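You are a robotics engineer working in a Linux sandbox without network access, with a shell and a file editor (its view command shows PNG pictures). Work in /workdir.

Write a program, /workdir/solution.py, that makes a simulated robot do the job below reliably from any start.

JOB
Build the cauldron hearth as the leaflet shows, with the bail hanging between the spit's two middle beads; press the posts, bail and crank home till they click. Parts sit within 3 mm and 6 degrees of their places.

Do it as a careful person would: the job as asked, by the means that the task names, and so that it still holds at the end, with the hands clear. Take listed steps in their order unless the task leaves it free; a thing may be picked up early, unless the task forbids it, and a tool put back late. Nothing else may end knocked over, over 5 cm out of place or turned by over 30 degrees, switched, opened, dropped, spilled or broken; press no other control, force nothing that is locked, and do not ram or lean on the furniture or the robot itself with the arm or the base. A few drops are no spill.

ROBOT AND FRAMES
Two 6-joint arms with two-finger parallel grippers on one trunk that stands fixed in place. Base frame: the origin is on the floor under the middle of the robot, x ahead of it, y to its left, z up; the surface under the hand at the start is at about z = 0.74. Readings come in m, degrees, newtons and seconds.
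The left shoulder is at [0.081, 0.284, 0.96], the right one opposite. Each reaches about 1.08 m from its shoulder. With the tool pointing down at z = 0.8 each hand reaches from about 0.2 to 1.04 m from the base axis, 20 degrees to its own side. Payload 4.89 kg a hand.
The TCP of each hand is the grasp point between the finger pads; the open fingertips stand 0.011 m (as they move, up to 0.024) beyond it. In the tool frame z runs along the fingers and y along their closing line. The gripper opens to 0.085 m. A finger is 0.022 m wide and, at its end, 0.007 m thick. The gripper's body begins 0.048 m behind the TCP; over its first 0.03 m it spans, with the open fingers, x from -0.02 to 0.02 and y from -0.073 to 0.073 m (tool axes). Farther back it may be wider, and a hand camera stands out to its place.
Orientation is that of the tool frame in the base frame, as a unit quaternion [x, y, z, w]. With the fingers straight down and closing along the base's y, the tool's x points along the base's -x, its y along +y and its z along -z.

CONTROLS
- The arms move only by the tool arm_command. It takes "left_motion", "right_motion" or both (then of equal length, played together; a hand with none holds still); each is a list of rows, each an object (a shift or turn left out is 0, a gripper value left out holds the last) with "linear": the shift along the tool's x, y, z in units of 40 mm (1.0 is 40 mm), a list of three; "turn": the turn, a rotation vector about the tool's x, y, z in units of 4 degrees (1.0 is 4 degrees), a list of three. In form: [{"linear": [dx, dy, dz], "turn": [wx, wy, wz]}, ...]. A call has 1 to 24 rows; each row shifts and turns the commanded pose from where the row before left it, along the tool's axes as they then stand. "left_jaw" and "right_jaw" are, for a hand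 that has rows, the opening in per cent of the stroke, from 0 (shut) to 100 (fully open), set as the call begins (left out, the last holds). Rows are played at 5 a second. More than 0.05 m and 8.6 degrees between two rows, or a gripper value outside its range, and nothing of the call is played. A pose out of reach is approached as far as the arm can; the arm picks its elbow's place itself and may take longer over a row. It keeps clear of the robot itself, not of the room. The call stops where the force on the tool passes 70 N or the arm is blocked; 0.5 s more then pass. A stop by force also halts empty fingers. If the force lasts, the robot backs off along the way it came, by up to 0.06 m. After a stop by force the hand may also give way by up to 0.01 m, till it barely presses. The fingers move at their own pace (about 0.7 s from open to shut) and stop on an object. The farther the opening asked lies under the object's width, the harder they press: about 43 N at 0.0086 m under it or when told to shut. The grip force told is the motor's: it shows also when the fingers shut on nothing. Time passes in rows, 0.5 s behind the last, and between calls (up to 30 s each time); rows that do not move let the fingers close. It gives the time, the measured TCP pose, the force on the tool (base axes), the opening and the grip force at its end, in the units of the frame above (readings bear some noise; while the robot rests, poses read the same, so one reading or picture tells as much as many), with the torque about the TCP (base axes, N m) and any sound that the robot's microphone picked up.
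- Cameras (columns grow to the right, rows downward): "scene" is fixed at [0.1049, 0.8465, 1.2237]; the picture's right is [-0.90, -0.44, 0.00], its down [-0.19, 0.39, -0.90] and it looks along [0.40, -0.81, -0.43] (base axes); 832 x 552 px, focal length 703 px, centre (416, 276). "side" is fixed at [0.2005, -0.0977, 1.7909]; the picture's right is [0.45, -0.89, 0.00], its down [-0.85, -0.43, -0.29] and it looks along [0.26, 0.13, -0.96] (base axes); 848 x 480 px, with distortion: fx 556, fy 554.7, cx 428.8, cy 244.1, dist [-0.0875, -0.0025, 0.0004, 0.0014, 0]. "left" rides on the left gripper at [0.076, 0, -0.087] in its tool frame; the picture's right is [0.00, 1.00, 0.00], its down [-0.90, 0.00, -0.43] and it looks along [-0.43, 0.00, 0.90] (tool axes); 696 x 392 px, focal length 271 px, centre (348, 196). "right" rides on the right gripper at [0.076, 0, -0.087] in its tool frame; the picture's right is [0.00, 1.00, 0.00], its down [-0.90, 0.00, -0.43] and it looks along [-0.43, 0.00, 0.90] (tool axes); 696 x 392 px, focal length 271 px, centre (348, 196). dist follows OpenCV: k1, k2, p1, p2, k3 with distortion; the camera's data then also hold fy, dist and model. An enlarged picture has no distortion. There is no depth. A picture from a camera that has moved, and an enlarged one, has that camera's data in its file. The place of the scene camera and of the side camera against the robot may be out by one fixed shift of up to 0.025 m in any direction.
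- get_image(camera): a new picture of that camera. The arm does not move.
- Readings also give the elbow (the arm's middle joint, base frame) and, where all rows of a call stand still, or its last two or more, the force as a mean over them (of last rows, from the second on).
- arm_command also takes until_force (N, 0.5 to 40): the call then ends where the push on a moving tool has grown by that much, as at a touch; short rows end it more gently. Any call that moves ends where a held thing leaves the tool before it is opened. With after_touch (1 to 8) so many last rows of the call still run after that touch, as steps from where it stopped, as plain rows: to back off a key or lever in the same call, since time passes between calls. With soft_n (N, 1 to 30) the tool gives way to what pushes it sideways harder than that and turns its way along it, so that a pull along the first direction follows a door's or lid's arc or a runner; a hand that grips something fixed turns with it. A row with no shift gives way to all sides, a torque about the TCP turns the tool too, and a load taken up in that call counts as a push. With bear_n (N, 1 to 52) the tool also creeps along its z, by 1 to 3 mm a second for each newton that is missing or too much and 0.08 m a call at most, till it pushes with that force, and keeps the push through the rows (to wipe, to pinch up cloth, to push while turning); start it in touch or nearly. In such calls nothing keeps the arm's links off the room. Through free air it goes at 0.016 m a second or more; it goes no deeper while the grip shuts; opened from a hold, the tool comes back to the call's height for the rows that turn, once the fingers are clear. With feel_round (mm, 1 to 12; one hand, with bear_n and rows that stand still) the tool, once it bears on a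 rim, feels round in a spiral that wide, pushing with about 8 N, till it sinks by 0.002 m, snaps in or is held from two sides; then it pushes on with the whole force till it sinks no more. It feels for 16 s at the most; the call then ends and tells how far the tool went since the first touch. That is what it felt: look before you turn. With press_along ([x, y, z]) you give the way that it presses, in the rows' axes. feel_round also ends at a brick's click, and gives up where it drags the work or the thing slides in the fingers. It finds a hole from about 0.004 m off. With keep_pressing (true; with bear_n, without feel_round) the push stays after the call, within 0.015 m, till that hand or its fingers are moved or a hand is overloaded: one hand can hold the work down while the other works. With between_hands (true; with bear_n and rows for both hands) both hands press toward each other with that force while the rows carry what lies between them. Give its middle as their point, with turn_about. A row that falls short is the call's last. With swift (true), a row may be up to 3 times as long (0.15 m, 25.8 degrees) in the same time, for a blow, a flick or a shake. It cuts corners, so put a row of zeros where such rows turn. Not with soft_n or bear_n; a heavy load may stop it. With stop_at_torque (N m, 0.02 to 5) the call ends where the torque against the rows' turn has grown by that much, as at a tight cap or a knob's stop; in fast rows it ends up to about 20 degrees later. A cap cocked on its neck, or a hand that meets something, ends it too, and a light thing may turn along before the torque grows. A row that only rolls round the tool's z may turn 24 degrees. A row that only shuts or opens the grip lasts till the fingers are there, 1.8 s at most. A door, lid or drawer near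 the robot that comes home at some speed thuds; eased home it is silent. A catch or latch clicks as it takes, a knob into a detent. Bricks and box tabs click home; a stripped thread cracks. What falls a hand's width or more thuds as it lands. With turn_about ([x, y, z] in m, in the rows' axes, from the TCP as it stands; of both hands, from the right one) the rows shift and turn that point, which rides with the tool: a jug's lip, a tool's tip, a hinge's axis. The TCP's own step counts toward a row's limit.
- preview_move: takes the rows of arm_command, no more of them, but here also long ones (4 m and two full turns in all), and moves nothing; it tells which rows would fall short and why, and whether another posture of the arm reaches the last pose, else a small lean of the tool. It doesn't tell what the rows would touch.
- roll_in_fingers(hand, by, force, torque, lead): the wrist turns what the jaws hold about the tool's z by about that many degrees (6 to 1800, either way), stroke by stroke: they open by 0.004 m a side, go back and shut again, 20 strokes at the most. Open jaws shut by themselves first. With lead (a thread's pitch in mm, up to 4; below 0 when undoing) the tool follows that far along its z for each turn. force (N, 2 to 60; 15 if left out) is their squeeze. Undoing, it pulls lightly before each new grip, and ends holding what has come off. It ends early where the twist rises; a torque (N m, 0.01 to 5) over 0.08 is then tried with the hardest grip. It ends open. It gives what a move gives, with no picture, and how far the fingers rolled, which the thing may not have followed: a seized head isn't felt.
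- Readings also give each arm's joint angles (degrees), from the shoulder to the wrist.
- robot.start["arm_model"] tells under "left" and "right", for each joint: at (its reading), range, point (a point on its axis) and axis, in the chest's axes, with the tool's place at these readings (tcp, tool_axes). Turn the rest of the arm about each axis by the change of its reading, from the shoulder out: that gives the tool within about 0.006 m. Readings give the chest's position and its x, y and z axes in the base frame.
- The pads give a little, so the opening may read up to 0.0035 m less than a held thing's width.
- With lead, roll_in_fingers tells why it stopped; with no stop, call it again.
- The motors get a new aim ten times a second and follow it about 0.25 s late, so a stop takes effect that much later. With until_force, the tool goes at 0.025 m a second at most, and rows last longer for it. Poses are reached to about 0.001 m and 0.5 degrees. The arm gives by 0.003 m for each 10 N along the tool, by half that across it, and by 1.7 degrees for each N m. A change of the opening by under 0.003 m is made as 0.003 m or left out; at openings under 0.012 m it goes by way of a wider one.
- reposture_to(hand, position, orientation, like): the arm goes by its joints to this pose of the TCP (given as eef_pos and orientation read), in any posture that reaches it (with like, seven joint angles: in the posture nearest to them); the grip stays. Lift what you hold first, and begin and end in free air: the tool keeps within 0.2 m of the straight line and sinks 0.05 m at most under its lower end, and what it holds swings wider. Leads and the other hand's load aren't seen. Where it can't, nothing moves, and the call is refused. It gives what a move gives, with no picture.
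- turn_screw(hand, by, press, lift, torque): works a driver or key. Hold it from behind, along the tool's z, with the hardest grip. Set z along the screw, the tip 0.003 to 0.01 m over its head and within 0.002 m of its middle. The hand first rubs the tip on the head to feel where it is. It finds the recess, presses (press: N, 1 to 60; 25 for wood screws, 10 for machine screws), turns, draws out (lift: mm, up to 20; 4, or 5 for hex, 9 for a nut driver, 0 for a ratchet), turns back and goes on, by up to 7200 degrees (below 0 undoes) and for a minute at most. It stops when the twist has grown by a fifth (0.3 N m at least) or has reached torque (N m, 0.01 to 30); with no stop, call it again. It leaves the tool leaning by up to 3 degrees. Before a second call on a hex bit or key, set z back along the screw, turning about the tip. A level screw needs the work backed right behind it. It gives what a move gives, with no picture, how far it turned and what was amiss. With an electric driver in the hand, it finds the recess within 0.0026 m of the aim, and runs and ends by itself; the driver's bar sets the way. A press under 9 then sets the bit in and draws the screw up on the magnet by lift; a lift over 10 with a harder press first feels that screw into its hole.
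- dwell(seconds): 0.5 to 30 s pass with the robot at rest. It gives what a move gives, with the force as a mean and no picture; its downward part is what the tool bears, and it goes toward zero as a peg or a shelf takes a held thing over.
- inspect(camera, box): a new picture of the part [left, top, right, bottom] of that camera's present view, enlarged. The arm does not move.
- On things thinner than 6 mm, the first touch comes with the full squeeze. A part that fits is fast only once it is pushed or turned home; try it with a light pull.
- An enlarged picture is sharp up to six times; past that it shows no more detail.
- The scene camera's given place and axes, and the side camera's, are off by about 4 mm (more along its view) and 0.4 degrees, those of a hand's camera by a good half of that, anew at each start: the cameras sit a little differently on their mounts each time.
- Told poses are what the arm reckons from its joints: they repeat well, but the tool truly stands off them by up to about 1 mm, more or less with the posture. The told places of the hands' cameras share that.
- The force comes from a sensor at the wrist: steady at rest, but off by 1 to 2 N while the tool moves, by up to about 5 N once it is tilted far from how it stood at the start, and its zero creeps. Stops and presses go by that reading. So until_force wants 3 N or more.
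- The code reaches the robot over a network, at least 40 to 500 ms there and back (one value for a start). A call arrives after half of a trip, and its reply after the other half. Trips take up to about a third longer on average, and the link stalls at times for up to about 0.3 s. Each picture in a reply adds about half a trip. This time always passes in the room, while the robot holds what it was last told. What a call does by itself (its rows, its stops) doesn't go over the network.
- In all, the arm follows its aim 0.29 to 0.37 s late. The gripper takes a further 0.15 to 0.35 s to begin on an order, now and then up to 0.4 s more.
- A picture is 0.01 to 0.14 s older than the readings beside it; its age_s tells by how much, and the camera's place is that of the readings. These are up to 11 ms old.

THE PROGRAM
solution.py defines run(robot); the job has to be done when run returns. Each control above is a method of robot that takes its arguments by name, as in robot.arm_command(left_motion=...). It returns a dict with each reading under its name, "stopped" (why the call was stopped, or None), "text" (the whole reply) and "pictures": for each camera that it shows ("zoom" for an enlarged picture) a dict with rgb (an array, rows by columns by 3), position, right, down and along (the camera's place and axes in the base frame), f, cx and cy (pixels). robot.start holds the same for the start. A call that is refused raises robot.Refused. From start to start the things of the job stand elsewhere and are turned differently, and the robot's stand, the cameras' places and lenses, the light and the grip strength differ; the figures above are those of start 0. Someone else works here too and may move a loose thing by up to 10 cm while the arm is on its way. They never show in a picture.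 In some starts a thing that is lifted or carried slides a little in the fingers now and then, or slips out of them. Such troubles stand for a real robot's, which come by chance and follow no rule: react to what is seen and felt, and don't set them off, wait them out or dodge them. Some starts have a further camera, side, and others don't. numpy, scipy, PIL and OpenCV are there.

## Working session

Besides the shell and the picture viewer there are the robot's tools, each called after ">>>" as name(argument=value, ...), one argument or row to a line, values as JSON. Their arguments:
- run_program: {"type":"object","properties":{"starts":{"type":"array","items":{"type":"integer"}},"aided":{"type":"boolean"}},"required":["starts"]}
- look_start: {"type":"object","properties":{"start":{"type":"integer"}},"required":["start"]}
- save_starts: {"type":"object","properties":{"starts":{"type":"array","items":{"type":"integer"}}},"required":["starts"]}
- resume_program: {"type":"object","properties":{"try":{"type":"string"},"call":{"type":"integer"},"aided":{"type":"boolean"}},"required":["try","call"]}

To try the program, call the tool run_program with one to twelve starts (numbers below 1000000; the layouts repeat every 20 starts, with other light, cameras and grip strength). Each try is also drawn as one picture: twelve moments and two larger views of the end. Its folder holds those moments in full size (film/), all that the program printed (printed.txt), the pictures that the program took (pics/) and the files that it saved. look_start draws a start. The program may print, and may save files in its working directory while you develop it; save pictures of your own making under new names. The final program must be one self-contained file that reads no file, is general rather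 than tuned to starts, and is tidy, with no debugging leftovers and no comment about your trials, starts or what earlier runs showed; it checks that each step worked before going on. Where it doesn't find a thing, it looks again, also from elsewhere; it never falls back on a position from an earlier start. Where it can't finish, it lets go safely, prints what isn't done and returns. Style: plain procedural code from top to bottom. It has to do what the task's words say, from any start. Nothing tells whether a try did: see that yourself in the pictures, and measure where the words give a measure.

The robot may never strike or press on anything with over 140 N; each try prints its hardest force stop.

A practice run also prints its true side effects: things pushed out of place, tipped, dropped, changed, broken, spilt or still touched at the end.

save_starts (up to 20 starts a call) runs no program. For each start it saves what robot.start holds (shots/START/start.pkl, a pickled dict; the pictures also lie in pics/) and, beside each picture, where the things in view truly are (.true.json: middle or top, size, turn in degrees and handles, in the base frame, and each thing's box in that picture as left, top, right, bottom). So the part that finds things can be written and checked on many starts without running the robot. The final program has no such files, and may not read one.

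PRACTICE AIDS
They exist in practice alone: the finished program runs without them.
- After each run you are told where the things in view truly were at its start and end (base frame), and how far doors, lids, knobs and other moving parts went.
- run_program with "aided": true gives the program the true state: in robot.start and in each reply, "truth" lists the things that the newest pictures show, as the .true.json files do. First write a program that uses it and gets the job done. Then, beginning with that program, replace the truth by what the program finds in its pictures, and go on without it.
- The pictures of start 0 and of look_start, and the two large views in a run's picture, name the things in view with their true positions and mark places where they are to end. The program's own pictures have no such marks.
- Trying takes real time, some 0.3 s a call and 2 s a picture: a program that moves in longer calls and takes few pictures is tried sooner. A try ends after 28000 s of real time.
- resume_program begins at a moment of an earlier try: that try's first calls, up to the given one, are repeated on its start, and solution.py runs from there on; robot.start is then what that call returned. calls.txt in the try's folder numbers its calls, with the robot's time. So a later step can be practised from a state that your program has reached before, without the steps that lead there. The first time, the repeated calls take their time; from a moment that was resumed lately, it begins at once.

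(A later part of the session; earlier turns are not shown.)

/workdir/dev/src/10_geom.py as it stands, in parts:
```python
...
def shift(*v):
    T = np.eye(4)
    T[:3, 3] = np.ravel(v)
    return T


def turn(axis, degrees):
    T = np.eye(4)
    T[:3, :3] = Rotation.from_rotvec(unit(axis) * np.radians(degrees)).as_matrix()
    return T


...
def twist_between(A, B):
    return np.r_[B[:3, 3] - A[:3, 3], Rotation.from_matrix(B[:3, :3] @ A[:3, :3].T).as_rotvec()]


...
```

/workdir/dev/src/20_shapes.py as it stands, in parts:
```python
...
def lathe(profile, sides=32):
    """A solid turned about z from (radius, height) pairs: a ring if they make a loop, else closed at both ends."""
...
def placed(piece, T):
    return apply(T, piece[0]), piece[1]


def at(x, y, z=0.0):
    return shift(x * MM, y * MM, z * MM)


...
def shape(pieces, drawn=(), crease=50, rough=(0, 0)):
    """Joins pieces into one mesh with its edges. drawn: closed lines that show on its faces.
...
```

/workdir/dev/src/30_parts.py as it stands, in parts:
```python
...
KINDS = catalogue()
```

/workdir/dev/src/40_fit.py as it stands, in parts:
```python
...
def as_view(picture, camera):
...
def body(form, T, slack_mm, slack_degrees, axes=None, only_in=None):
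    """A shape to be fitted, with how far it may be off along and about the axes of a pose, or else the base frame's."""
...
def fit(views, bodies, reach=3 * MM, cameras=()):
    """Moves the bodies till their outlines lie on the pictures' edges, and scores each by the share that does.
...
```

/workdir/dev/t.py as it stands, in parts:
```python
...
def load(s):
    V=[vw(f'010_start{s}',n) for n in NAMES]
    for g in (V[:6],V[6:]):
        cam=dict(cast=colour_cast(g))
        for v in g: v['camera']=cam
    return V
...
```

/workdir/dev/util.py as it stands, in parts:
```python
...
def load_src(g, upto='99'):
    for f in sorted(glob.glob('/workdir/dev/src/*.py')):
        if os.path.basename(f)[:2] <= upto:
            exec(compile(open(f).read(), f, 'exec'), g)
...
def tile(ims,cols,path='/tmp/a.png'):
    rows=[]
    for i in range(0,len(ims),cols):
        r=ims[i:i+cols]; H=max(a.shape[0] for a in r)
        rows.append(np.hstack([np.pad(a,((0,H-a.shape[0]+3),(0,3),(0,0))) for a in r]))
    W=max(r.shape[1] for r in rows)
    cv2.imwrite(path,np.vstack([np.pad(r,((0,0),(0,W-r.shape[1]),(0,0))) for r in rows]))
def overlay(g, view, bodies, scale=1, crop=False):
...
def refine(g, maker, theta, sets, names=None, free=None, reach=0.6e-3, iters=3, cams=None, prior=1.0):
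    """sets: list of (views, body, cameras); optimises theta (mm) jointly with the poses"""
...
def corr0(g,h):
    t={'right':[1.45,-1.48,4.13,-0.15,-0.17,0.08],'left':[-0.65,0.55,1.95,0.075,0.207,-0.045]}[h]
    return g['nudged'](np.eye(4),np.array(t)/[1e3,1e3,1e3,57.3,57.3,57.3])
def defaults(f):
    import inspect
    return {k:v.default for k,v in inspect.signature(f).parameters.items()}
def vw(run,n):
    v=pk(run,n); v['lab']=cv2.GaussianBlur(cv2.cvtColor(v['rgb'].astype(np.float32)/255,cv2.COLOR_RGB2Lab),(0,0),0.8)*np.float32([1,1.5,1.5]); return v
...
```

```bash
cd /workdir/runs; cut -c1-260 013_start2/log.txt | sed 's/  */ /g' | head -90
```

```text
[105s c56] scene score 0.9415632486343384
[105s c56] CHECKPOINT survey
[147s c63] refit headstone 0.91 0.68 moved [-0.059 0.581 0.049] tilt 0.2
[147s c63] grip headstone left cost 0.38 tilt 0 [0.698 0.353 0.794]
[156s c68] closed 0.006 [-0.1 0.17 -0.18] [ 0.11 -0.179 0.353]
[164s c72] measure headstone [0.88 0.85] [0.91 0.93] in hand [ 0.5 -0.1 -0.2 -0.2 0.1 -0.1] host [ 0.1 0.3 0.1 -0. 0. -0. ]
[168s c76] measure headstone [0.95 0.86] [0.91 0.93] in hand [0. 0.2 0.2 0.1 0.2 0.3] host [ 0.4 0.3 0.2 -0.1 0. -0. ]
[173s c78] in [0.06 0.09 0.01]
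[177s c82] SITS headstone [0.96 0.84] [0.92 0.93] [ 0.2 -0.3 -0.2 -0.1 0. 0.2]
[187s c89] refit post 0.74 0.55 moved [-0.146 0.304 0.002] tilt 0.1
[187s c89] grip post left cost 0.04 tilt 0 [0.696 0.213 0.892]
[197s c94] closed 0.006 [-0.08 -0.02 0.16] [ 0.781 -0.305 0.086]
[206s c101] measure post [0.72 0.79] [0.88 0.94] in hand [ 0.4 0.2 -0.4 0. 0.1 0.5] host [ 0.4 -0. 0.4 -0.1 -0. -0. ]
[208s c104] measure post [0.7 0.78] [0.88 0.94] in hand [ 0.1 0.2 0.4 -0.1 0. 0.3] host [ 0.5 0.2 0.1 -0.1 -0. -0. ]
[213s c106] in [ 0.6 -0.3 1.21]
[215s c107] SOUND heard: snap ['stopped', 'text', 'time_s', 'heard', 'pictures']
[215s c107] bear 10 [ 0.3 0.3 -0.19] [-1.21 0.41 8.22] heard: snap
[219s c111] SITS post [0.86 0.74] [0.87 0.93] [ 0.1 -0. 0.1 -0.1 -0. 0.2]
[232s c116] refit post 0.8 0.53 moved [ 0.468 0.616 -0.039] tilt 0.1
[232s c116] grip post right cost 0.05 tilt 0 [ 0.68 -0.086 0.892]
[242s c121] closed 0.006 [ 0.52 -0.54 0.01] [ 0.302 0.101 -0.302]
[247s c125] measure post [0.74 0.78] [0.87 0.95] in hand [ 1.2 0.4 -0.2 -0. 0.2 0.3] host [ 0.3 0.6 -0.3 -0. -0. 0. ]
[252s c130] measure post [0.71 0.72] [0.85 0.93] in hand [-0.1 -0.3 0.1 0.1 -0. 0.2] host [ 0.2 0.5 -0.4 -0.1 -0. 0.1]
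[257s c132] in [ 0.11 -0.18 1.73]
[259s c133] bear 10 [0.51 0.12 1.53] [ 0.04 -1.22 9.29] 
[261s c134] bear 15 [0.31 0.02 1.43] [-0.13 -1.35 14.54] 
[263s c135] SOUND heard: snap ['stopped', 'text', 'time_s', 'heard', 'pictures']
[263s c135] bear 20 [0.21 0.12 0.33] [-0.58 -1.75 18.87] heard: snap
[267s c139] SITS post [0.83 0.76] [0.82 0.93] [-0. 0. 0.2 0. 0.1 0.6]
[267s c139] CHECKPOINT posts
[275s c143] refit plug 0.74 0.54 moved [ 0.663 0.642 -0.087] tilt 0.4
[275s c143] grip plug right cost 1.88 tilt 0 [ 0.706 -0.26 0.808]
[288s c150] closed 0.0136 [ 0.67 -0.5 0.09] [ 0.344 0.13 -0.053]
[299s c157] measure plug [0.87 0.71] [0.58 0.63] in hand [-0.1 -0.2 1. 0.2 -0. -1. ] host [ 0.6 0.5 -0.3 -0. -0.2 0.3]
[301s c160] measure plug [0.86 0.69] [0.57 0.57] in hand [-0.3 0. -0.1 -0. 0.1 0.7] host [ 0.6 0.4 -0.3 0.1 -0.1 0.3]
[305s c162] in [ 0.66 0.15 32.96]
[323s c163] feel [ 1.76 -0.85 27.96] [ 0.03 -0.59 7.62] the right tool went since the first touch: [0.001, -0.0011, -0.005]
[327s c167] SITS plug [0.3 0.22] [0.45 0.43] [ 3.1 0.7 -2.3 0.9 -3.1 -1. ]
[337s c174] refit bail 0.6 0.59 moved [-0.227 0.805 -0.039] tilt 0.6
[337s c174] grip bail right cost 0.43 tilt 1 [ 0.669 -0.181 0.817]
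[349s c179] closed 0.0028 [ 1.02 -0.39 0.27] [ 0.32 0.258 -0.282]
[359s c184] measure bail [0.71 0.91] [0.43 0.45] in hand [-0.7 0.3 -1.7 -0. 0.1 -0.2] host [ 0.6 0.3 -0. 0.1 -0.1 -0. ]
[364s c189] measure bail [0.72 0.93] [0.46 0.43] in hand [ 0.2 0.3 -0.3 -0.3 -0.1 -0.5] host [ 0.7 0.2 0.2 0. 0.2 -0. ]
[369s c192] in [-0.4 0.26 10.98]
[387s c193] feel [-0.1 -2.44 10.98] [ 0.35 -0.5 7.94] the right tool went since the first touch: [0.0008, -0.0024, 0.0]
[389s c194] bear 10 [-0. -1.94 10.78] [-0.49 0.19 9.51] 
[391s c195] bear 15 [ 0.6 -1.64 10.38] [-1.15 0.68 14.25] 
[393s c196] bear 20 [ 0.6 -1.14 10.18] [-2.08 0.58 19.04] 
[396s c200] SITS bail [0.86 0.9 ] [0.4 0.44] [-0.1 0.4 3.8 -0.1 0. -3.6]
[396s c200] CHECKPOINT bail
[408s c207] refit spit 0.69 0.49 moved [-0.341 0.489 -0.006] tilt 89.8
[408s c207] grip spit right cost 1.15 tilt 4 [0.479 0.168 0.779]
[423s c212] closed 0.0028 [ 0.09 -0.86 0.32] [0.373 0.17 0.877]
[425s c213] way 1 0.026087918420748986 [ 9.621 21.618 113.428 135.019 90.035 102.76 ] [ -2.034 17.416 119.797 137.193 90.042 91.105]
[425s c213] way -1 0.0 [ 26.582 32.91 94.657 127.532 90.023 -60.279] [ 33.985 41.341 79.574 120.877 90.017 -52.876]
[442s c221] measure spit [0.94 0.9 ] [0.44 0.41] in hand [-0. 0.2 0.4 0.4 0.4 0. ] host [ 1.1 -1. -0.4 0.4 -0.2 -0.1]
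[450s c225] measure spit [0.29 0.48] [0.26 0.2 ] in hand [-0.8 -3.1 0.1 -0.1 -0.1 -1.3] host [-0. 1.6 0.4 -0.2 -0.3 0.2]
[455s c228] force [ 0.17 -1.3 0.79]
[461s c230] force [ 0.3 -1.19 -0.24]
[461s c232] measure spit [0.86 0.37] [0.22 0.12] in hand [ 0.9 -3.4 -2.1 -0.7 1.1 -2.7] host [-0.5 0.9 0.5 0.3 -0.1 0. ]
[474s c239] measure spit [0.89 0.88] [0.84 0.73] in hand [-0.3 0.8 -1.9 -0.4 1.5 0.1] host [ 0.3 -0.1 0.1 -0. 0.1 0. ]
[476s c242] measure spit [0.89 0.86] [0.83 0.76] in hand [ 0.2 -0.3 -0.2 0.2 0.1 -0. ] host [ 0.4 -0.1 -0. 0. 0.1 -0. ]
[483s c244] down [ 0.2 0.5 0.2 -0. 0.1 -0.3] 
[486s c248] SITS spit [0.78 0.82] [0.79 0.77] [0.2 0. 0.1 0. 2.8 0.2]
[486s c250] SITS cauldron [0.06 0.16] [0.95 0.85] [ 0.9 1.5 -1. -1.9 -3. -1.3]
[486s c252] SITS bail [0.12 0.19] [0.95 0.79] [-0.1 1.9 0.6 0.8 1. -2.5]
[486s c252] CHECKPOINT spit
[500s c259] refit big gear 0.7 0.48 moved [ 0.47 0.792 -0.456] tilt 12.0
[500s c259] grip big gear right cost 4.44 tilt 22 [ 0.402 -0.034 0.774]
[512s c266] closed 0.0104 [-2.09 -1.11 1.82] [ 0.381 -0.442 0.576]
[524s c271] measure big gear [0.76 0.62] [0.82 0.81] in hand [-0. 0.6 0.6 0.9 0.1 -2.7] host [ 0.3 -1. -0.1 0.1 0. 0.3]
[530s c276] measure big gear [0.77 0.62] [0.66 0.83] in hand [ 0.2 0.2 -0.3 0.6 -0.1 -0.5] host [-0.4 -0.2 0.4 0. 0. 0.3]
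[537s c280] slide 2 [ -1.1 -30.3 -0.4 -0.1 0.1 -0.2] [0.46 0.16 0.11]
[539s c281] slide 4 [ -1.2 -28.1 -0.1 -0.1 0.1 -0.2] [ 0.29 -0.13 -0.44]
[539s c283] measure big gear [0.75 0.59] [0.88 0.85] in hand [-0.2 -0. 0.1 0.4 -0.1 -0.5] host [-0.4 -0.3 0.4 0. 0. 0.3]
[542s c284] slide 7 [ -0.7 -24.5 -0.1 -0.1 0.1 -0.2] [0.46 0.01 0.06]
[547s c285] slid [ 0.2 -5.7 0.5 -0.1 0.1 -0.2] stopped in row 22 (right hand): touch
[548s c286] SOUND heard: thud ['stopped', 'text', 'time_s', 'heard', 'pictures']
[550s c289] SITS big gear [0.14 0.39] [0.86 0.85] [-1.2 1. 2. -2.3 5.3 2.7]
[563s c296] refit little gear 0.73 0.42 moved [-0.622 1.005 -0.04 ] tilt 0.2
[563s c296] grip little gear right cost 4.89 tilt 34 [0.506 0.076 0.776]
[576s c304] closed 0.0108 [ 2.01 -1.68 1.35] [-0.05 0.276 -0.246]
[590s c311] measure little gear [0.69 0.57] [0.61 0.87] in hand [ 1.6 0.7 -1.3 -0.3 -0.3 -1.7] host [-0. -1.8 -0.3 0.1 0. 0.4]
[592s c314] measure little gear [0.71 0.56] [0.85 0.85] in hand [ 0.6 0.1 -0.7 -0.4 0.5 0.5] host [-0.3 -1.3 0.1 0.1 0. 0.5]
[599s c318] slide 2 [ -1.2 -19.4 -0.2 0. -0. -0. ] [0.45 0.02 0.17]
[601s c319] slide 4 [ -1.4 -17.3 -0.2 0. -0. -0. ] [ 0.3 -0.16 0.29]
[601s c321] measure little gear [0.66 0.61] [0.79 0.86] in hand [ 0.1 -0.2 0.1 -0.5 0.2 0.3] host [-0.4 -0.7 -0. 0.1 0. 0.5]
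[604s c322] slide 7 [ -0.5 -14.5 -0.2 0. -0. -0. ] [0.2 0.02 0.78]
[608s c323] slid [ 0.1 -0.8 -0.2 -0.1 -0.1 -0.2] 
[609s c324] SOUND heard: thud ['stopped', 'text', 'time_s', 'heard', 'pictures']
```

```bash
cd /workdir/runs; ls 013_start2 | grep jpg | tr '\n' ' '; for s in 5 6; do echo; echo START $s; cut -c1-200 013_start$s/log.txt | sed 's/  */ /g' | sed -n '/CHECKPOINT posts/,/CHECKPOINT spit/p' | grep -v -E 'refit|grip |closed|way' ; done
cat > /workdir/dev/st.py <<'E'
import sys,glob,cv2,numpy as np
run=sys.argv[1]; ims=[]
for n in sys.argv[2:]:
    r=run
    if ':' in n: r,n=n.split(':')
    ims.append(cv2.imread(glob.glob(f'/workdir/runs/{r}/{int(n):03d}_*.jpg')[0]))
W=max(i.shape[1] for i in ims)
cv2.imwrite('/tmp/a.png',np.vstack([np.pad(i,((0,2),(0,W-i.shape[1]),(0,0))) for i in ims]))
E
python3 /workdir/dev/st.py 013_start2 15 16 19
```

```text
001_refit_headstone.jpg 002_measure_headstone.jpg 003_measure_headstone.jpg 004_sits_headstone.jpg 005_refit_post.jpg 006_measure_post.jpg 007_measure_post.jpg 008_sits_post.jpg 009_refit_post.jpg 010_measure_post.jpg 011_measure_post.jpg 012_sits_post.jpg 013_refit_plug.jpg 014_measure_plug.jpg 015_measure_plug.jpg 016_sits_plug.jpg 017_refit_bail.jpg 018_measure_bail.jpg 019_measure_bail.jpg 020_sits_bail.jpg 021_refit_spit.jpg 022_measure_spit.jpg 023_measure_spit.jpg 024_measure_spit.jpg 025_measure_spit.jpg 026_measure_spit.jpg 027_sits_spit.jpg 028_sits_cauldron.jpg 029_sits_bail.jpg 030_refit_biggear.jpg 031_measure_biggear.jpg 032_measure_biggear.jpg 033_measure_biggear.jpg 034_sits_biggear.jpg 035_refit_littlegear.jpg 036_measure_littlegear.jpg 037_measure_littlegear.jpg 038_measure_littlegear.jpg 039_sits_littlegear.jpg 040_refit_crank.jpg 041_measure_crank.jpg 042_measure_crank.jpg 043_measure_crank.jpg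 044_sits_crank.jpg 
START 5
[266s c148] CHECKPOINT posts
[291s c163] measure plug [0.87 0.65] [0.59 0.58] in hand [ 0.4 0.6 0.5 -0.8 0.5 -0.4] host [ 0.1 0.3 -0.5 -0. 0. -0. ]
[294s c167] measure plug [0.9 0.62] [0.57 0.57] in hand [ 0.2 -0.6 -0. 0.2 0. -0.9] host [-0. 0. -0.4 0.1 -0.1 -0.2]
[298s c169] in [-0.04 0.06 33.24]
[315s c170] feel [ 0.26 -0.64 28.24] [0.15 0.19 7.92] the right tool went since the first touch: [0.0003, -0.0006, -0.0051]
[319s c174] SITS plug [0.23 0.12] [0.5 0.54] [ 0. 1.1 1.5 2.6 0.8 -3. ]
[352s c192] measure bail [0.79 0.87] [0.45 0.49] in hand [-0.4 -0.4 -1. -0.1 0.2 0.5] host [ 0.1 -0.6 -0.2 -0. 0.1 -0.2]
[356s c197] measure bail [0.82 0.89] [0.49 0.48] in hand [-0.1 0.6 0.1 0.3 0.1 -0.5] host [ 0.1 -0.4 -0.3 0.1 0.2 -0.1]
[362s c201] in [0.26 0.22 8.71]
[380s c202] feel [ 0.46 -2.28 8.51] [ 0.2 -0.52 7.86] the right tool went since the first touch: [0.001, -0.0021, 0.0001]
[381s c203] bear 10 [ 0.66 -2.68 8.51] [-1.27 2.11 9.76] 
[383s c204] bear 15 [ 0.96 -2.58 8.31] [-2.24 2.55 14.45] 
[385s c205] bear 20 [ 1.26 -2.28 7.81] [-3.06 2.41 19.22] 
[389s c209] SITS bail [0.9 0.86] [0.5 0.5] [ 0.1 -0.2 3.8 -0.1 -0. -0.1]
[389s c209] CHECKPOINT bail
[418s c228] measure spit [0.86 0.8 ] [0.69 0.51] in hand [-0. 0.3 -0.4 -0.2 0. -0. ] host [ 0.6 -1.8 -0.1 -0.5 0. -0.6]
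[426s c232] measure spit [0.89 0.8 ] [0.04 0.05] in hand [-0.2 0.2 0.4 -1. 0.3 0. ] host [ 0.4 -0.3 -0. -0. 0. -0.1]
[431s c235] force [ 0.66 -0.2 0.07]
[437s c237] force [ 0.27 -0.16 -0.56]
[437s c239] measure spit [0.9 0.86] [0.03 0.08] in hand [ 0. -0.1 0. -0.9 0.1 -0.1] host [ 1.1 -0.1 -0.2 -0.1 -0.1 -0. ]
[445s c243] measure spit [0.97 0.9 ] [0.75 0.67] in hand [ 0.1 -0.2 -0.2 -0. -0.2 0.2] host [-0.3 0.2 -0.4 -0. 0. 0. ]
[450s c248] measure spit [0.95 0.88] [0.74 0.71] in hand [-0. 0.2 -0.6 0.6 0.1 -0. ] host [-0. 0.2 -0.1 -0. 0.1 0. ]
[455s c250] down [-0.2 0.1 0.5 -0.2 -0. -0.1] 
[459s c254] SITS spit [0.98 0.89] [0.74 0.77] [ 0.4 0. 0.1 -0. 3.2 -0. ]
[459s c256] SITS cauldron [0.07 0.18] [0.94 0.96] [-0. 0.1 -2.9 1.5 -5.1 0.6]
[459s c258] SITS bail [0.16 0.19] [0.94 0.9 ] [ 0.2 3.5 -2.4 -0.6 -3.9 -3.7]
[459s c258] CHECKPOINT spit

START 6
[260s c149] CHECKPOINT posts
[291s c169] measure plug [0.88 0.74] [0.59 0.56] in hand [-0. -0. 1. -0.3 0.3 0.1] host [ 0.3 -0.3 0.3 -0.1 0. -0.3]
[295s c174] measure plug [0.88 0.65] [0.61 0.53] in hand [-0.4 0.2 0.3 -0.2 0.1 -0.1] host [ 0.7 -0.3 0.3 -0. 0. -0.3]
[299s c176] in [ 0.06 0.42 33.31]
[316s c177] feel [ 0.66 -1.08 28.21] [0.6 0.1 7.98] the right tool went since the first touch: [0.0004, -0.0017, -0.0049]
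[320s c181] SITS plug [0.2 0.17] [0.44 0.43] [ 2. -0.9 -2.6 -0.3 -3.4 -1.3]
[344s c197] measure bail [0.72 0.87] [0.43 0.44] in hand [-0.7 0.7 -2.2 0. 0.2 -0.1] host [ 0.8 -1.2 0.8 0.1 0.1 -0.1]
[348s c202] measure bail [0.63 0.75] [0.48 0.45] in hand [ 0.1 -0.7 0.1 0.9 0.5 0.1] host [ 0.7 -1. 0.8 0. 0.1 -0.2]
[353s c205] in [-0.94 0.57 10.34]
[370s c206] feel [-0.64 -2.53 10.94] [ 0.66 -0.17 8.15] the right tool went since the first touch: [0.0004, -0.0027, 0.0001]
[372s c207] bear 10 [-0.84 -1.73 10.64] [0.34 1.31 9.33] 
[374s c208] bear 15 [-0.24 -1.73 10.04] [-0.16 0.66 13.78] 
[376s c209] bear 20 [ 0.16 -2.93 8.14] [ 0.61 0.04 18. ] 
[379s c213] SITS bail [0.17 0.26] [0.41 0.39] [2.7 1.3 1.7 3.5 1.1 2.9]
[379s c213] CHECKPOINT bail
[420s c233] measure spit [0.82 0.87] [0.4 0.32] in hand [-0.5 -0.5 -0.7 -0. 0.4 -0.2] host [-0.1 -0.8 0.1 0.3 0.3 0.1]
[427s c237] measure spit [0.86 0.19] [0.01 0.02] in hand [-0. -5.2 0.1 0.8 -1.1 -3.6] host [-0.2 -0.5 1.1 0. -0. 0. ]
[431s c240] force [0.3 0.3 0.58]
[437s c242] force [ 0.06 -0.05 -0.13]
[437s c244] measure spit [0.88 0.34] [0.01 0.06] in hand [ 0. 1.5 -1.3 -0. 1.1 1. ] host [-0.1 -0.6 1.4 0. -0.1 0.1]
[447s c248] measure spit [0.94 0.33] [0.8 0.68] in hand [-0.5 1.4 -0.6 0.4 0.7 0.7] host [ 0.6 -0.3 0.7 -0.4 -0. 0.2]
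[452s c253] measure spit [0.93 0.88] [0.79 0.64] in hand [ 0.2 0.5 -1.2 -0.2 1.3 0.1] host [ 0.8 -0.1 1. -0.3 0. 0.2]
[459s c256] down [ 0.3 -0.2 0.1 0. 0.3 -0. ] 
[462s c260] SITS spit [0.77 0.87] [0.75 0.72] [ 0.2 -0.4 0. -0.1 0.9 -0.2]
[462s c262] SITS cauldron [0.04 0.12] [0.92 0.88] [-1.1 0.3 2.8 -2.3 2.2 0.5]
[462s c264] SITS bail [0.12 0.14] [0.94 0.83] [ 0.8 0.7 4.3 -0.5 4.8 -0.6]
[462s c264] CHECKPOINT spit
```

View /tmp/a.png

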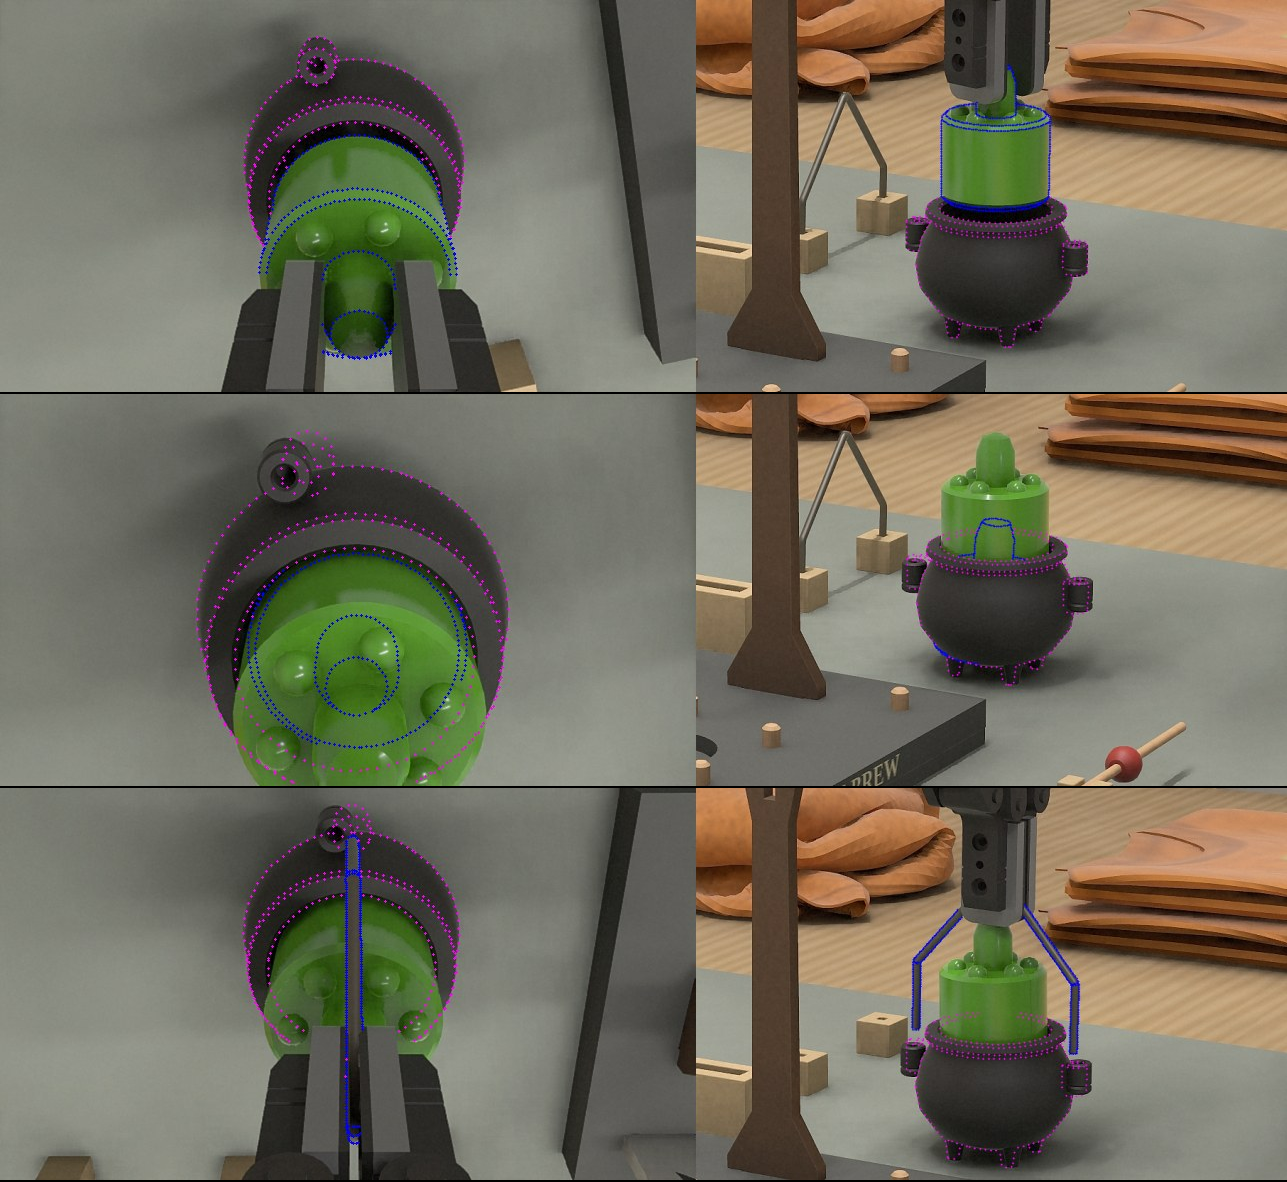

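```bash
cd /workdir/runs; ls 004_start0 005_start0 008_start0 009_start0 | grep -i -E 'caul|start' | tr '\n' ' '; cd ../dev; cat > t6.py <<'E'
from util import *
load_src(globals()); G=globals()
fs=sorted(glob.glob('/workdir/runs/00[4589]_start0/*caul*.pkl'))
ims=[]
for f in fs[:6]:
    v=pickle.load(open(f,'rb')); ims.append((255*(v['rgb'][...,::-1]/255.)**0.45).astype(np.uint8)[:,100:600])
tile(ims,3)
E
python3 t6.py
```

```text
004_start0: caul_front.pkl caul_side.pkl caul_top.pkl 005_start0: 008_start0: 009_start0: 
```

View /tmp/a.png

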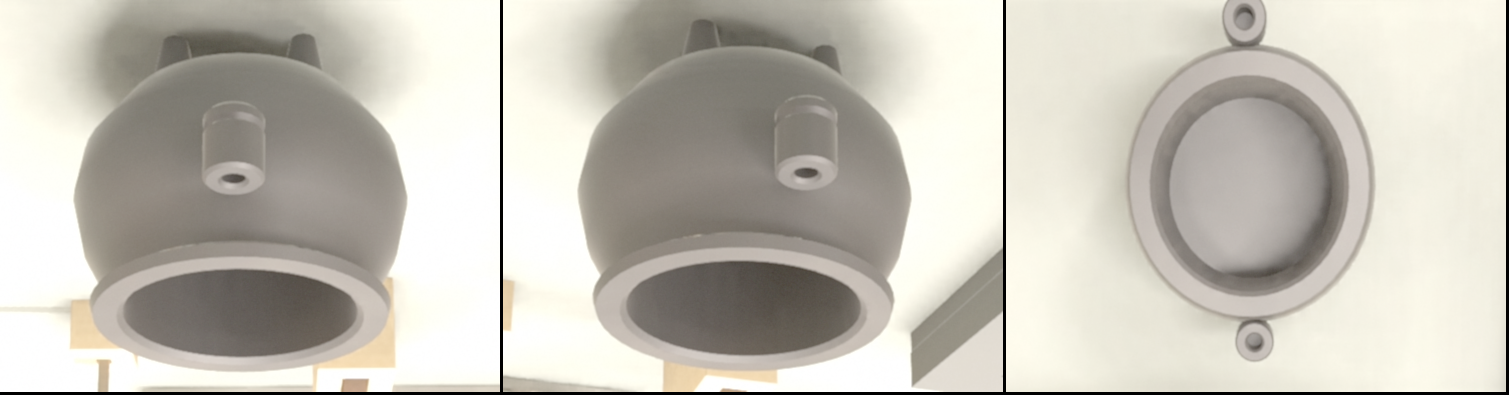

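```bash
cd /workdir/dev; cat >> util.py <<'E'
def raw(run,n):
    d=pickle.load(open(glob.glob(f'/workdir/runs/{run}/{n:03d}_*.pkl')[0],'rb'))
    for v in d['views']: v['lab']=cv2.GaussianBlur(cv2.cvtColor(v['rgb'].astype(np.float32)/255,cv2.COLOR_RGB2Lab),(0,0),0.8)*np.float32([1,1.5,1.5])
    return d
def num(run,tag,k=0): return int(os.path.basename(sorted(glob.glob(f'/workdir/runs/{run}/*_{tag}.pkl'))[k])[:3])
K6=np.array([1e3]*3+[57.3]*3)
E
cat > t6.py <<'E'
from util import *
load_src(globals()); G=globals()
for s in (2,5,6):
    run=f'013_start{s}'; d=raw(run,num(run,'sits_plug')); C=d['poses'][1]
    c=body(KINDS['cauldron']['form'],C,2,[0.3,0.3,10]); p=body(KINDS['plug']['form'],C@at(0,0,40),5,3)
    fit(d['views'],[p,c],6e-3); print(np.round(twist_between(c['pose'],p['pose'])*K6,1),p['scores'],c['scores'])
def caul(ro=25.0,rc=21.0,ri=19.8,zc=45.8,zt=47,zf=10,lo=4.4,lc=2.6,li=1.7,lt=38.3,lb=27.6,lz=37.5,lx=32):
    lug = lathe([(lo, lb), (lo, lt), (lc, lt), (li,lz), (li, 29)], 16)
    return shape([lathe([(12, 5), (20.5, 8.7), (27.4, 18.2), (28.95, 26.2), (27, 34.8), (23.4, 42.5), (25.4, 44.5),(25.4, 46.3), (ro, zt), (rc, zt), (ri,zc),(ri, zf)],48)]+ [placed(lug, at(x, 0)) for x in (-lx, lx)]+ [placed(lathe([(2, 0), (3, 8)], 10), turn(Z, a) @ at(15.7, 0)) for a in (45, 135, 225, 315)],crease=35)
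V=[vw('004_start0','caul_'+n) for n in ('front','side','top')]
for v in V:
    v['screens']=[]; v['pose']=v.get('told',v['pose'])@corr0(G,'right')
    v['lab']=cv2.GaussianBlur(cv2.cvtColor((v['rgb'].astype(np.float32)/255)**0.5,cv2.COLOR_RGB2Lab),(0,0),0.8)*np.float32([1.5,1.5,1.5])
b=body(caul(),shift(0.4585,-0.138,0.746)@turn(Z,2),3,[0.3,0.3,5]); cams=[([v],0.7,0.1) for v in V]
fit(V,[b],4e-3,cams)
th=refine(G,caul,defaults(caul),[(V,b,cams)],free=['ro','rc','ri','zc','zf','lo','lc','li','lt','lb','lz','lx'],reach=0.5e-3)
for v in V: v['rgb']=(255*(v['rgb']/255.)**0.55).astype(np.uint8)
tile([overlay(G,v,[b])[:,100:600] for v in V],3)
E
python3 t6.py
```

```text
[ 0.7  0.3 39.4  0.3  0.6 -7. ] [0.8029245734214783, 0.7932370901107788] [0.6350321173667908, 0.5893399715423584]
[ 0.2  0.1 39.8 -0.1  0.5 -0. ] [0.7805200219154358, 0.8625074625015259] [0.6001255512237549, 0.6040059328079224]
[ 0.4 -0.  39.2 -0.1  0.4 -8.8] [0.8448317050933838, 0.8388850688934326] [0.6677674651145935, 0.559387743473053]Traceback (most recent call last):
  File "/workdir/dev/t6.py", line 12, in <module>
    v['screens']=[]; v['pose']=v.get('told',v['pose'])@corr0(G,'right')
                                            ~^^^^^^^^
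KeyError: 'pose'
```

View /tmp/a.png

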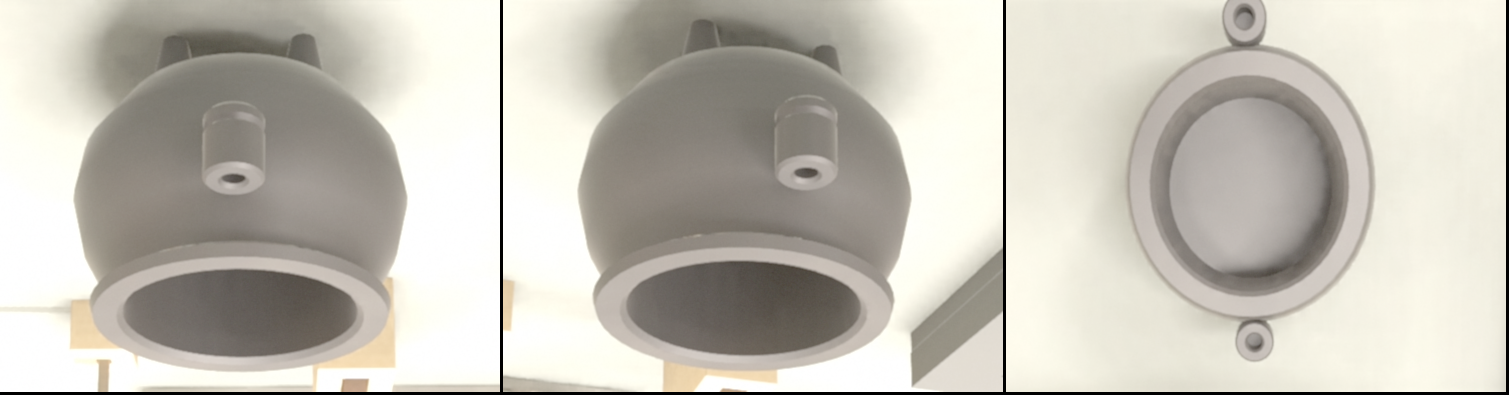

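```bash
cd /workdir/dev; python3 - <<'E'
s=open('t6.py').read()
s=s[:s.index("for s in (2,5,6)")]+s[s.index("def caul"):]
s=s.replace("V=[vw('004_start0','caul_'+n) for n in ('front','side','top')]","V=[as_view(pk('004_start0','caul_'+n),dict(correction=corr0(G,'right'))) for n in ('front','side','top')]").replace("v['screens']=[]; v['pose']=v.get('told',v['pose'])@corr0(G,'right')","pass")
open('t6.py','w').write(s)
E
python3 t6.py 2>&1 | tail -5
```

```text
{'ro': '25.21±0.03', 'rc': '21.02±0.03', 'ri': '20.04±0.04', 'zc': '45.94±0.06', 'zf': '12.56±0.54', 'lo': '4.42±0.04', 'lc': '2.22±0.07', 'li': '2.09±0.10', 'lt': '38.00±0.07', 'lb': '27.45±0.12', 'lz': '36.88±0.85', 'lx': '32.21±0.06'}
  score [0.8  0.81 0.91] [ 0.4584 -0.1381  0.7462]
```

View /tmp/a.png

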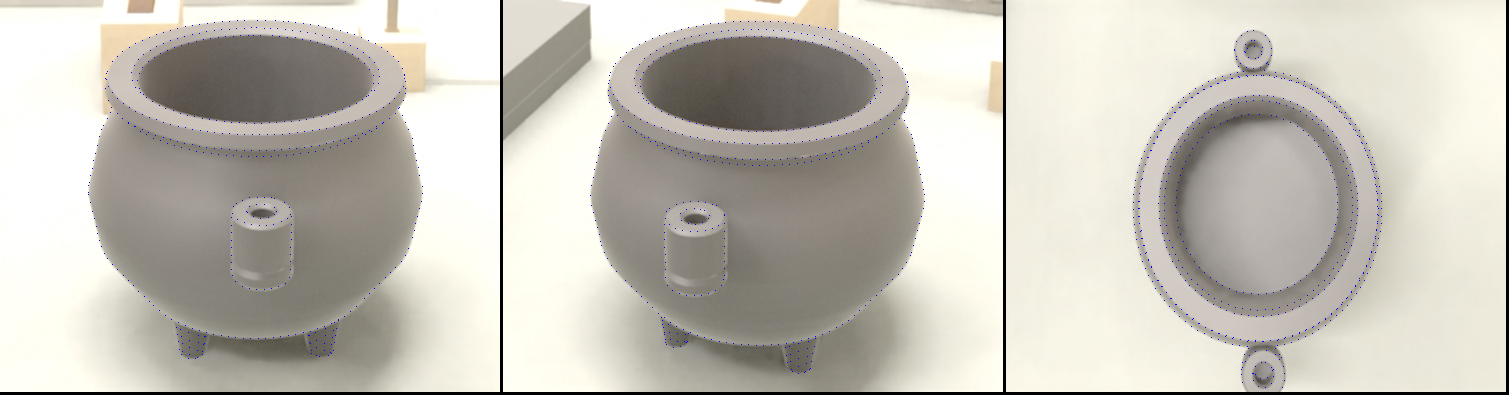

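```bash
cd /workdir/runs; python3 /workdir/dev/st.py 013_start2 32 33 34;  for s in 6; do echo; echo START $s; cut -c1-200 013_start$s/log.txt | sed 's/  */ /g' | sed -n '/CHECKPOINT spit/,$p' ; done
```

```text
START 6
[462s c264] CHECKPOINT spit
[474s c271] refit big gear 0.72 0.36 moved [ 0.382 -0.165 1.206] tilt 13.4
[474s c271] grip big gear right cost 4.45 tilt 21 [0.382 0.083 0.775]
[482s c276] closed 0.0104 [0.06 0.55 0.04] [-0.401 0.227 -0.185]
[494s c281] measure big gear [0.71 0.53] [0.97 0.83] in hand [-0.1 0.2 1.1 -1.3 0.9 -1.2] host [ 0.7 -0.9 0.3 -0.2 0. 0.2]
[497s c285] measure big gear [0.76 0.54] [0.44 0.87] in hand [ 0.2 -0.4 -0.9 0.2 -0.3 0.9] host [ 0.4 0. 1.3 -0.3 0. 0.2]
[502s c288] slide 2 [ -0.2 -30.3 -0. 0.1 -0.1 -0.1] [-0.19 -0.23 0.14]
[504s c289] slide 4 [ 0.1 -28. -0.2 0.1 -0.1 -0.1] [-0.02 -0.08 -0.19]
[504s c291] measure big gear [0.67 0.6 ] [0.67 0.86] in hand [-0.5 0.4 0.3 0.5 0.4 -1.5] host [ 0.5 -0.6 0.5 -0.2 0. 0.3]
[506s c292] slide 7 [ -0. -24.9 -0.2 0.1 -0.1 -0.1] [-0.14 -0.17 -0.11]
[512s c294] slid [ 0.8 -2.1 -0.1 0.1 -0.1 -0.1] 
[515s c298] SITS big gear [0.74 0.49] [0.75 0.89] [ 0.5 -0.3 2.9 -0.5 0.5 -0.9]
[525s c305] refit little gear 0.64 0.52 moved [0.423 0.044 0.003] tilt 0.2
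[525s c305] grip little gear right cost 4.9 tilt 34 [ 0.699 -0.233 0.775]
[538s c311] closed 0.0108 [0.02 0.16 0.12] [0.16 0.112 0.443]
[548s c316] measure little gear [0.73 0.49] [0.37 0.89] in hand [ 2.3 -0.1 -2.5 -1. 0.6 -0.2] host [ 0.7 -0.2 0.8 -0.4 0. 0.5]
[551s c320] measure little gear [0.72 0.55] [0.65 0.9 ] in hand [ 0.2 0.1 -1.1 0.8 -0.3 -0.1] host [ 0.4 0.2 1.6 -0.4 0. 0.5]
[556s c323] slide 2 [ -0.6 -19.1 -0.5 -0.2 -0. -0.1] [0.06 0.19 0.3 ]
[558s c324] slide 4 [ -0.5 -16.5 0.4 -0.1 -0.1 -0.3] [0.33 0.12 0.2 ]
[558s c326] measure little gear [0.67 0.59] [0.89] in hand [ 0.4 -0.2 -0.4 -0.5 0.1 0.2] host [-0.4 0.5 0.3 -0.4 0. 0.5]
[560s c327] slide 7 [ -0.2 -14.1 0.2 -0.1 0. 0.3] [-0.15 0.22 -0.18]
[564s c328] slid [ 0.2 -2.1 -0.1 -0.1 -0.1 0.2] stopped in row 14 (right hand): touch
[565s c329] SOUND heard: thud ['stopped', 'text', 'time_s', 'heard', 'pictures']
[567s c332] SITS little gear [0.45 0.33] [0.72 0.9 ] [-0.1 0.7 0.8 0.9 0.5 -3.9]
[567s c332] CHECKPOINT gears
[577s c339] refit crank 0.8 0.57 moved [0.384 0.516 0.026] tilt 90.1
[577s c339] grip crank right cost 1.51 tilt 0 [ 0.526 -0.369 0.764]
[585s c344] closed 0.0308 [0.14 0.44 0.65] [0.472 0.089 0.079]
[595s c351] measure crank [0.76 0.69] [0.43 0.86] in hand [-0.1 -0.2 0.6 1.2 -0.4 -0.4] host [ 1. 1.8 0.4 -0.6 0. -0. ]
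[597s c354] measure crank [0.8 0.58] [0.37 0.9 ] in hand [ 0.4 -0. -0.2 0.8 0.9 0.2] host [ 0.2 1.9 1.3 -0.3 0. 0.4]
[602s c357] slide 2 [ 0.2 -8.1 -0.2 0.2 0. -0.2] [-0.08 0.16 0.04]
[604s c358] slide 4 [-0.4 -6.3 0.1 0.2 0. -0.2] [-0.01 0.24 0.29]
[604s c360] measure crank [0.76 0.54] [0.51 0.87] in hand [-0.6 -0. 0.9 0.4 -0.7 0.9] host [ 1.4 -0.4 -0.5 -0.4 0. 0.3]
[606s c361] slide 7 [-0.3 -3.4 0.3 0.2 0. -0.2] [-0.06 0.02 0.31]
[607s c362] slid [-0.1 -1.3 0.3 0.2 0. -0.2] 
[609s c363] SOUND heard: thud ['stopped', 'text', 'time_s', 'heard', 'pictures']
[610s c366] SITS crank [0.1 0.42] [0.02 0.83] [-4.1 -1.4 -2.3 -8.1 0.9 -3.9]
[610s c366] CHECKPOINT crank
```

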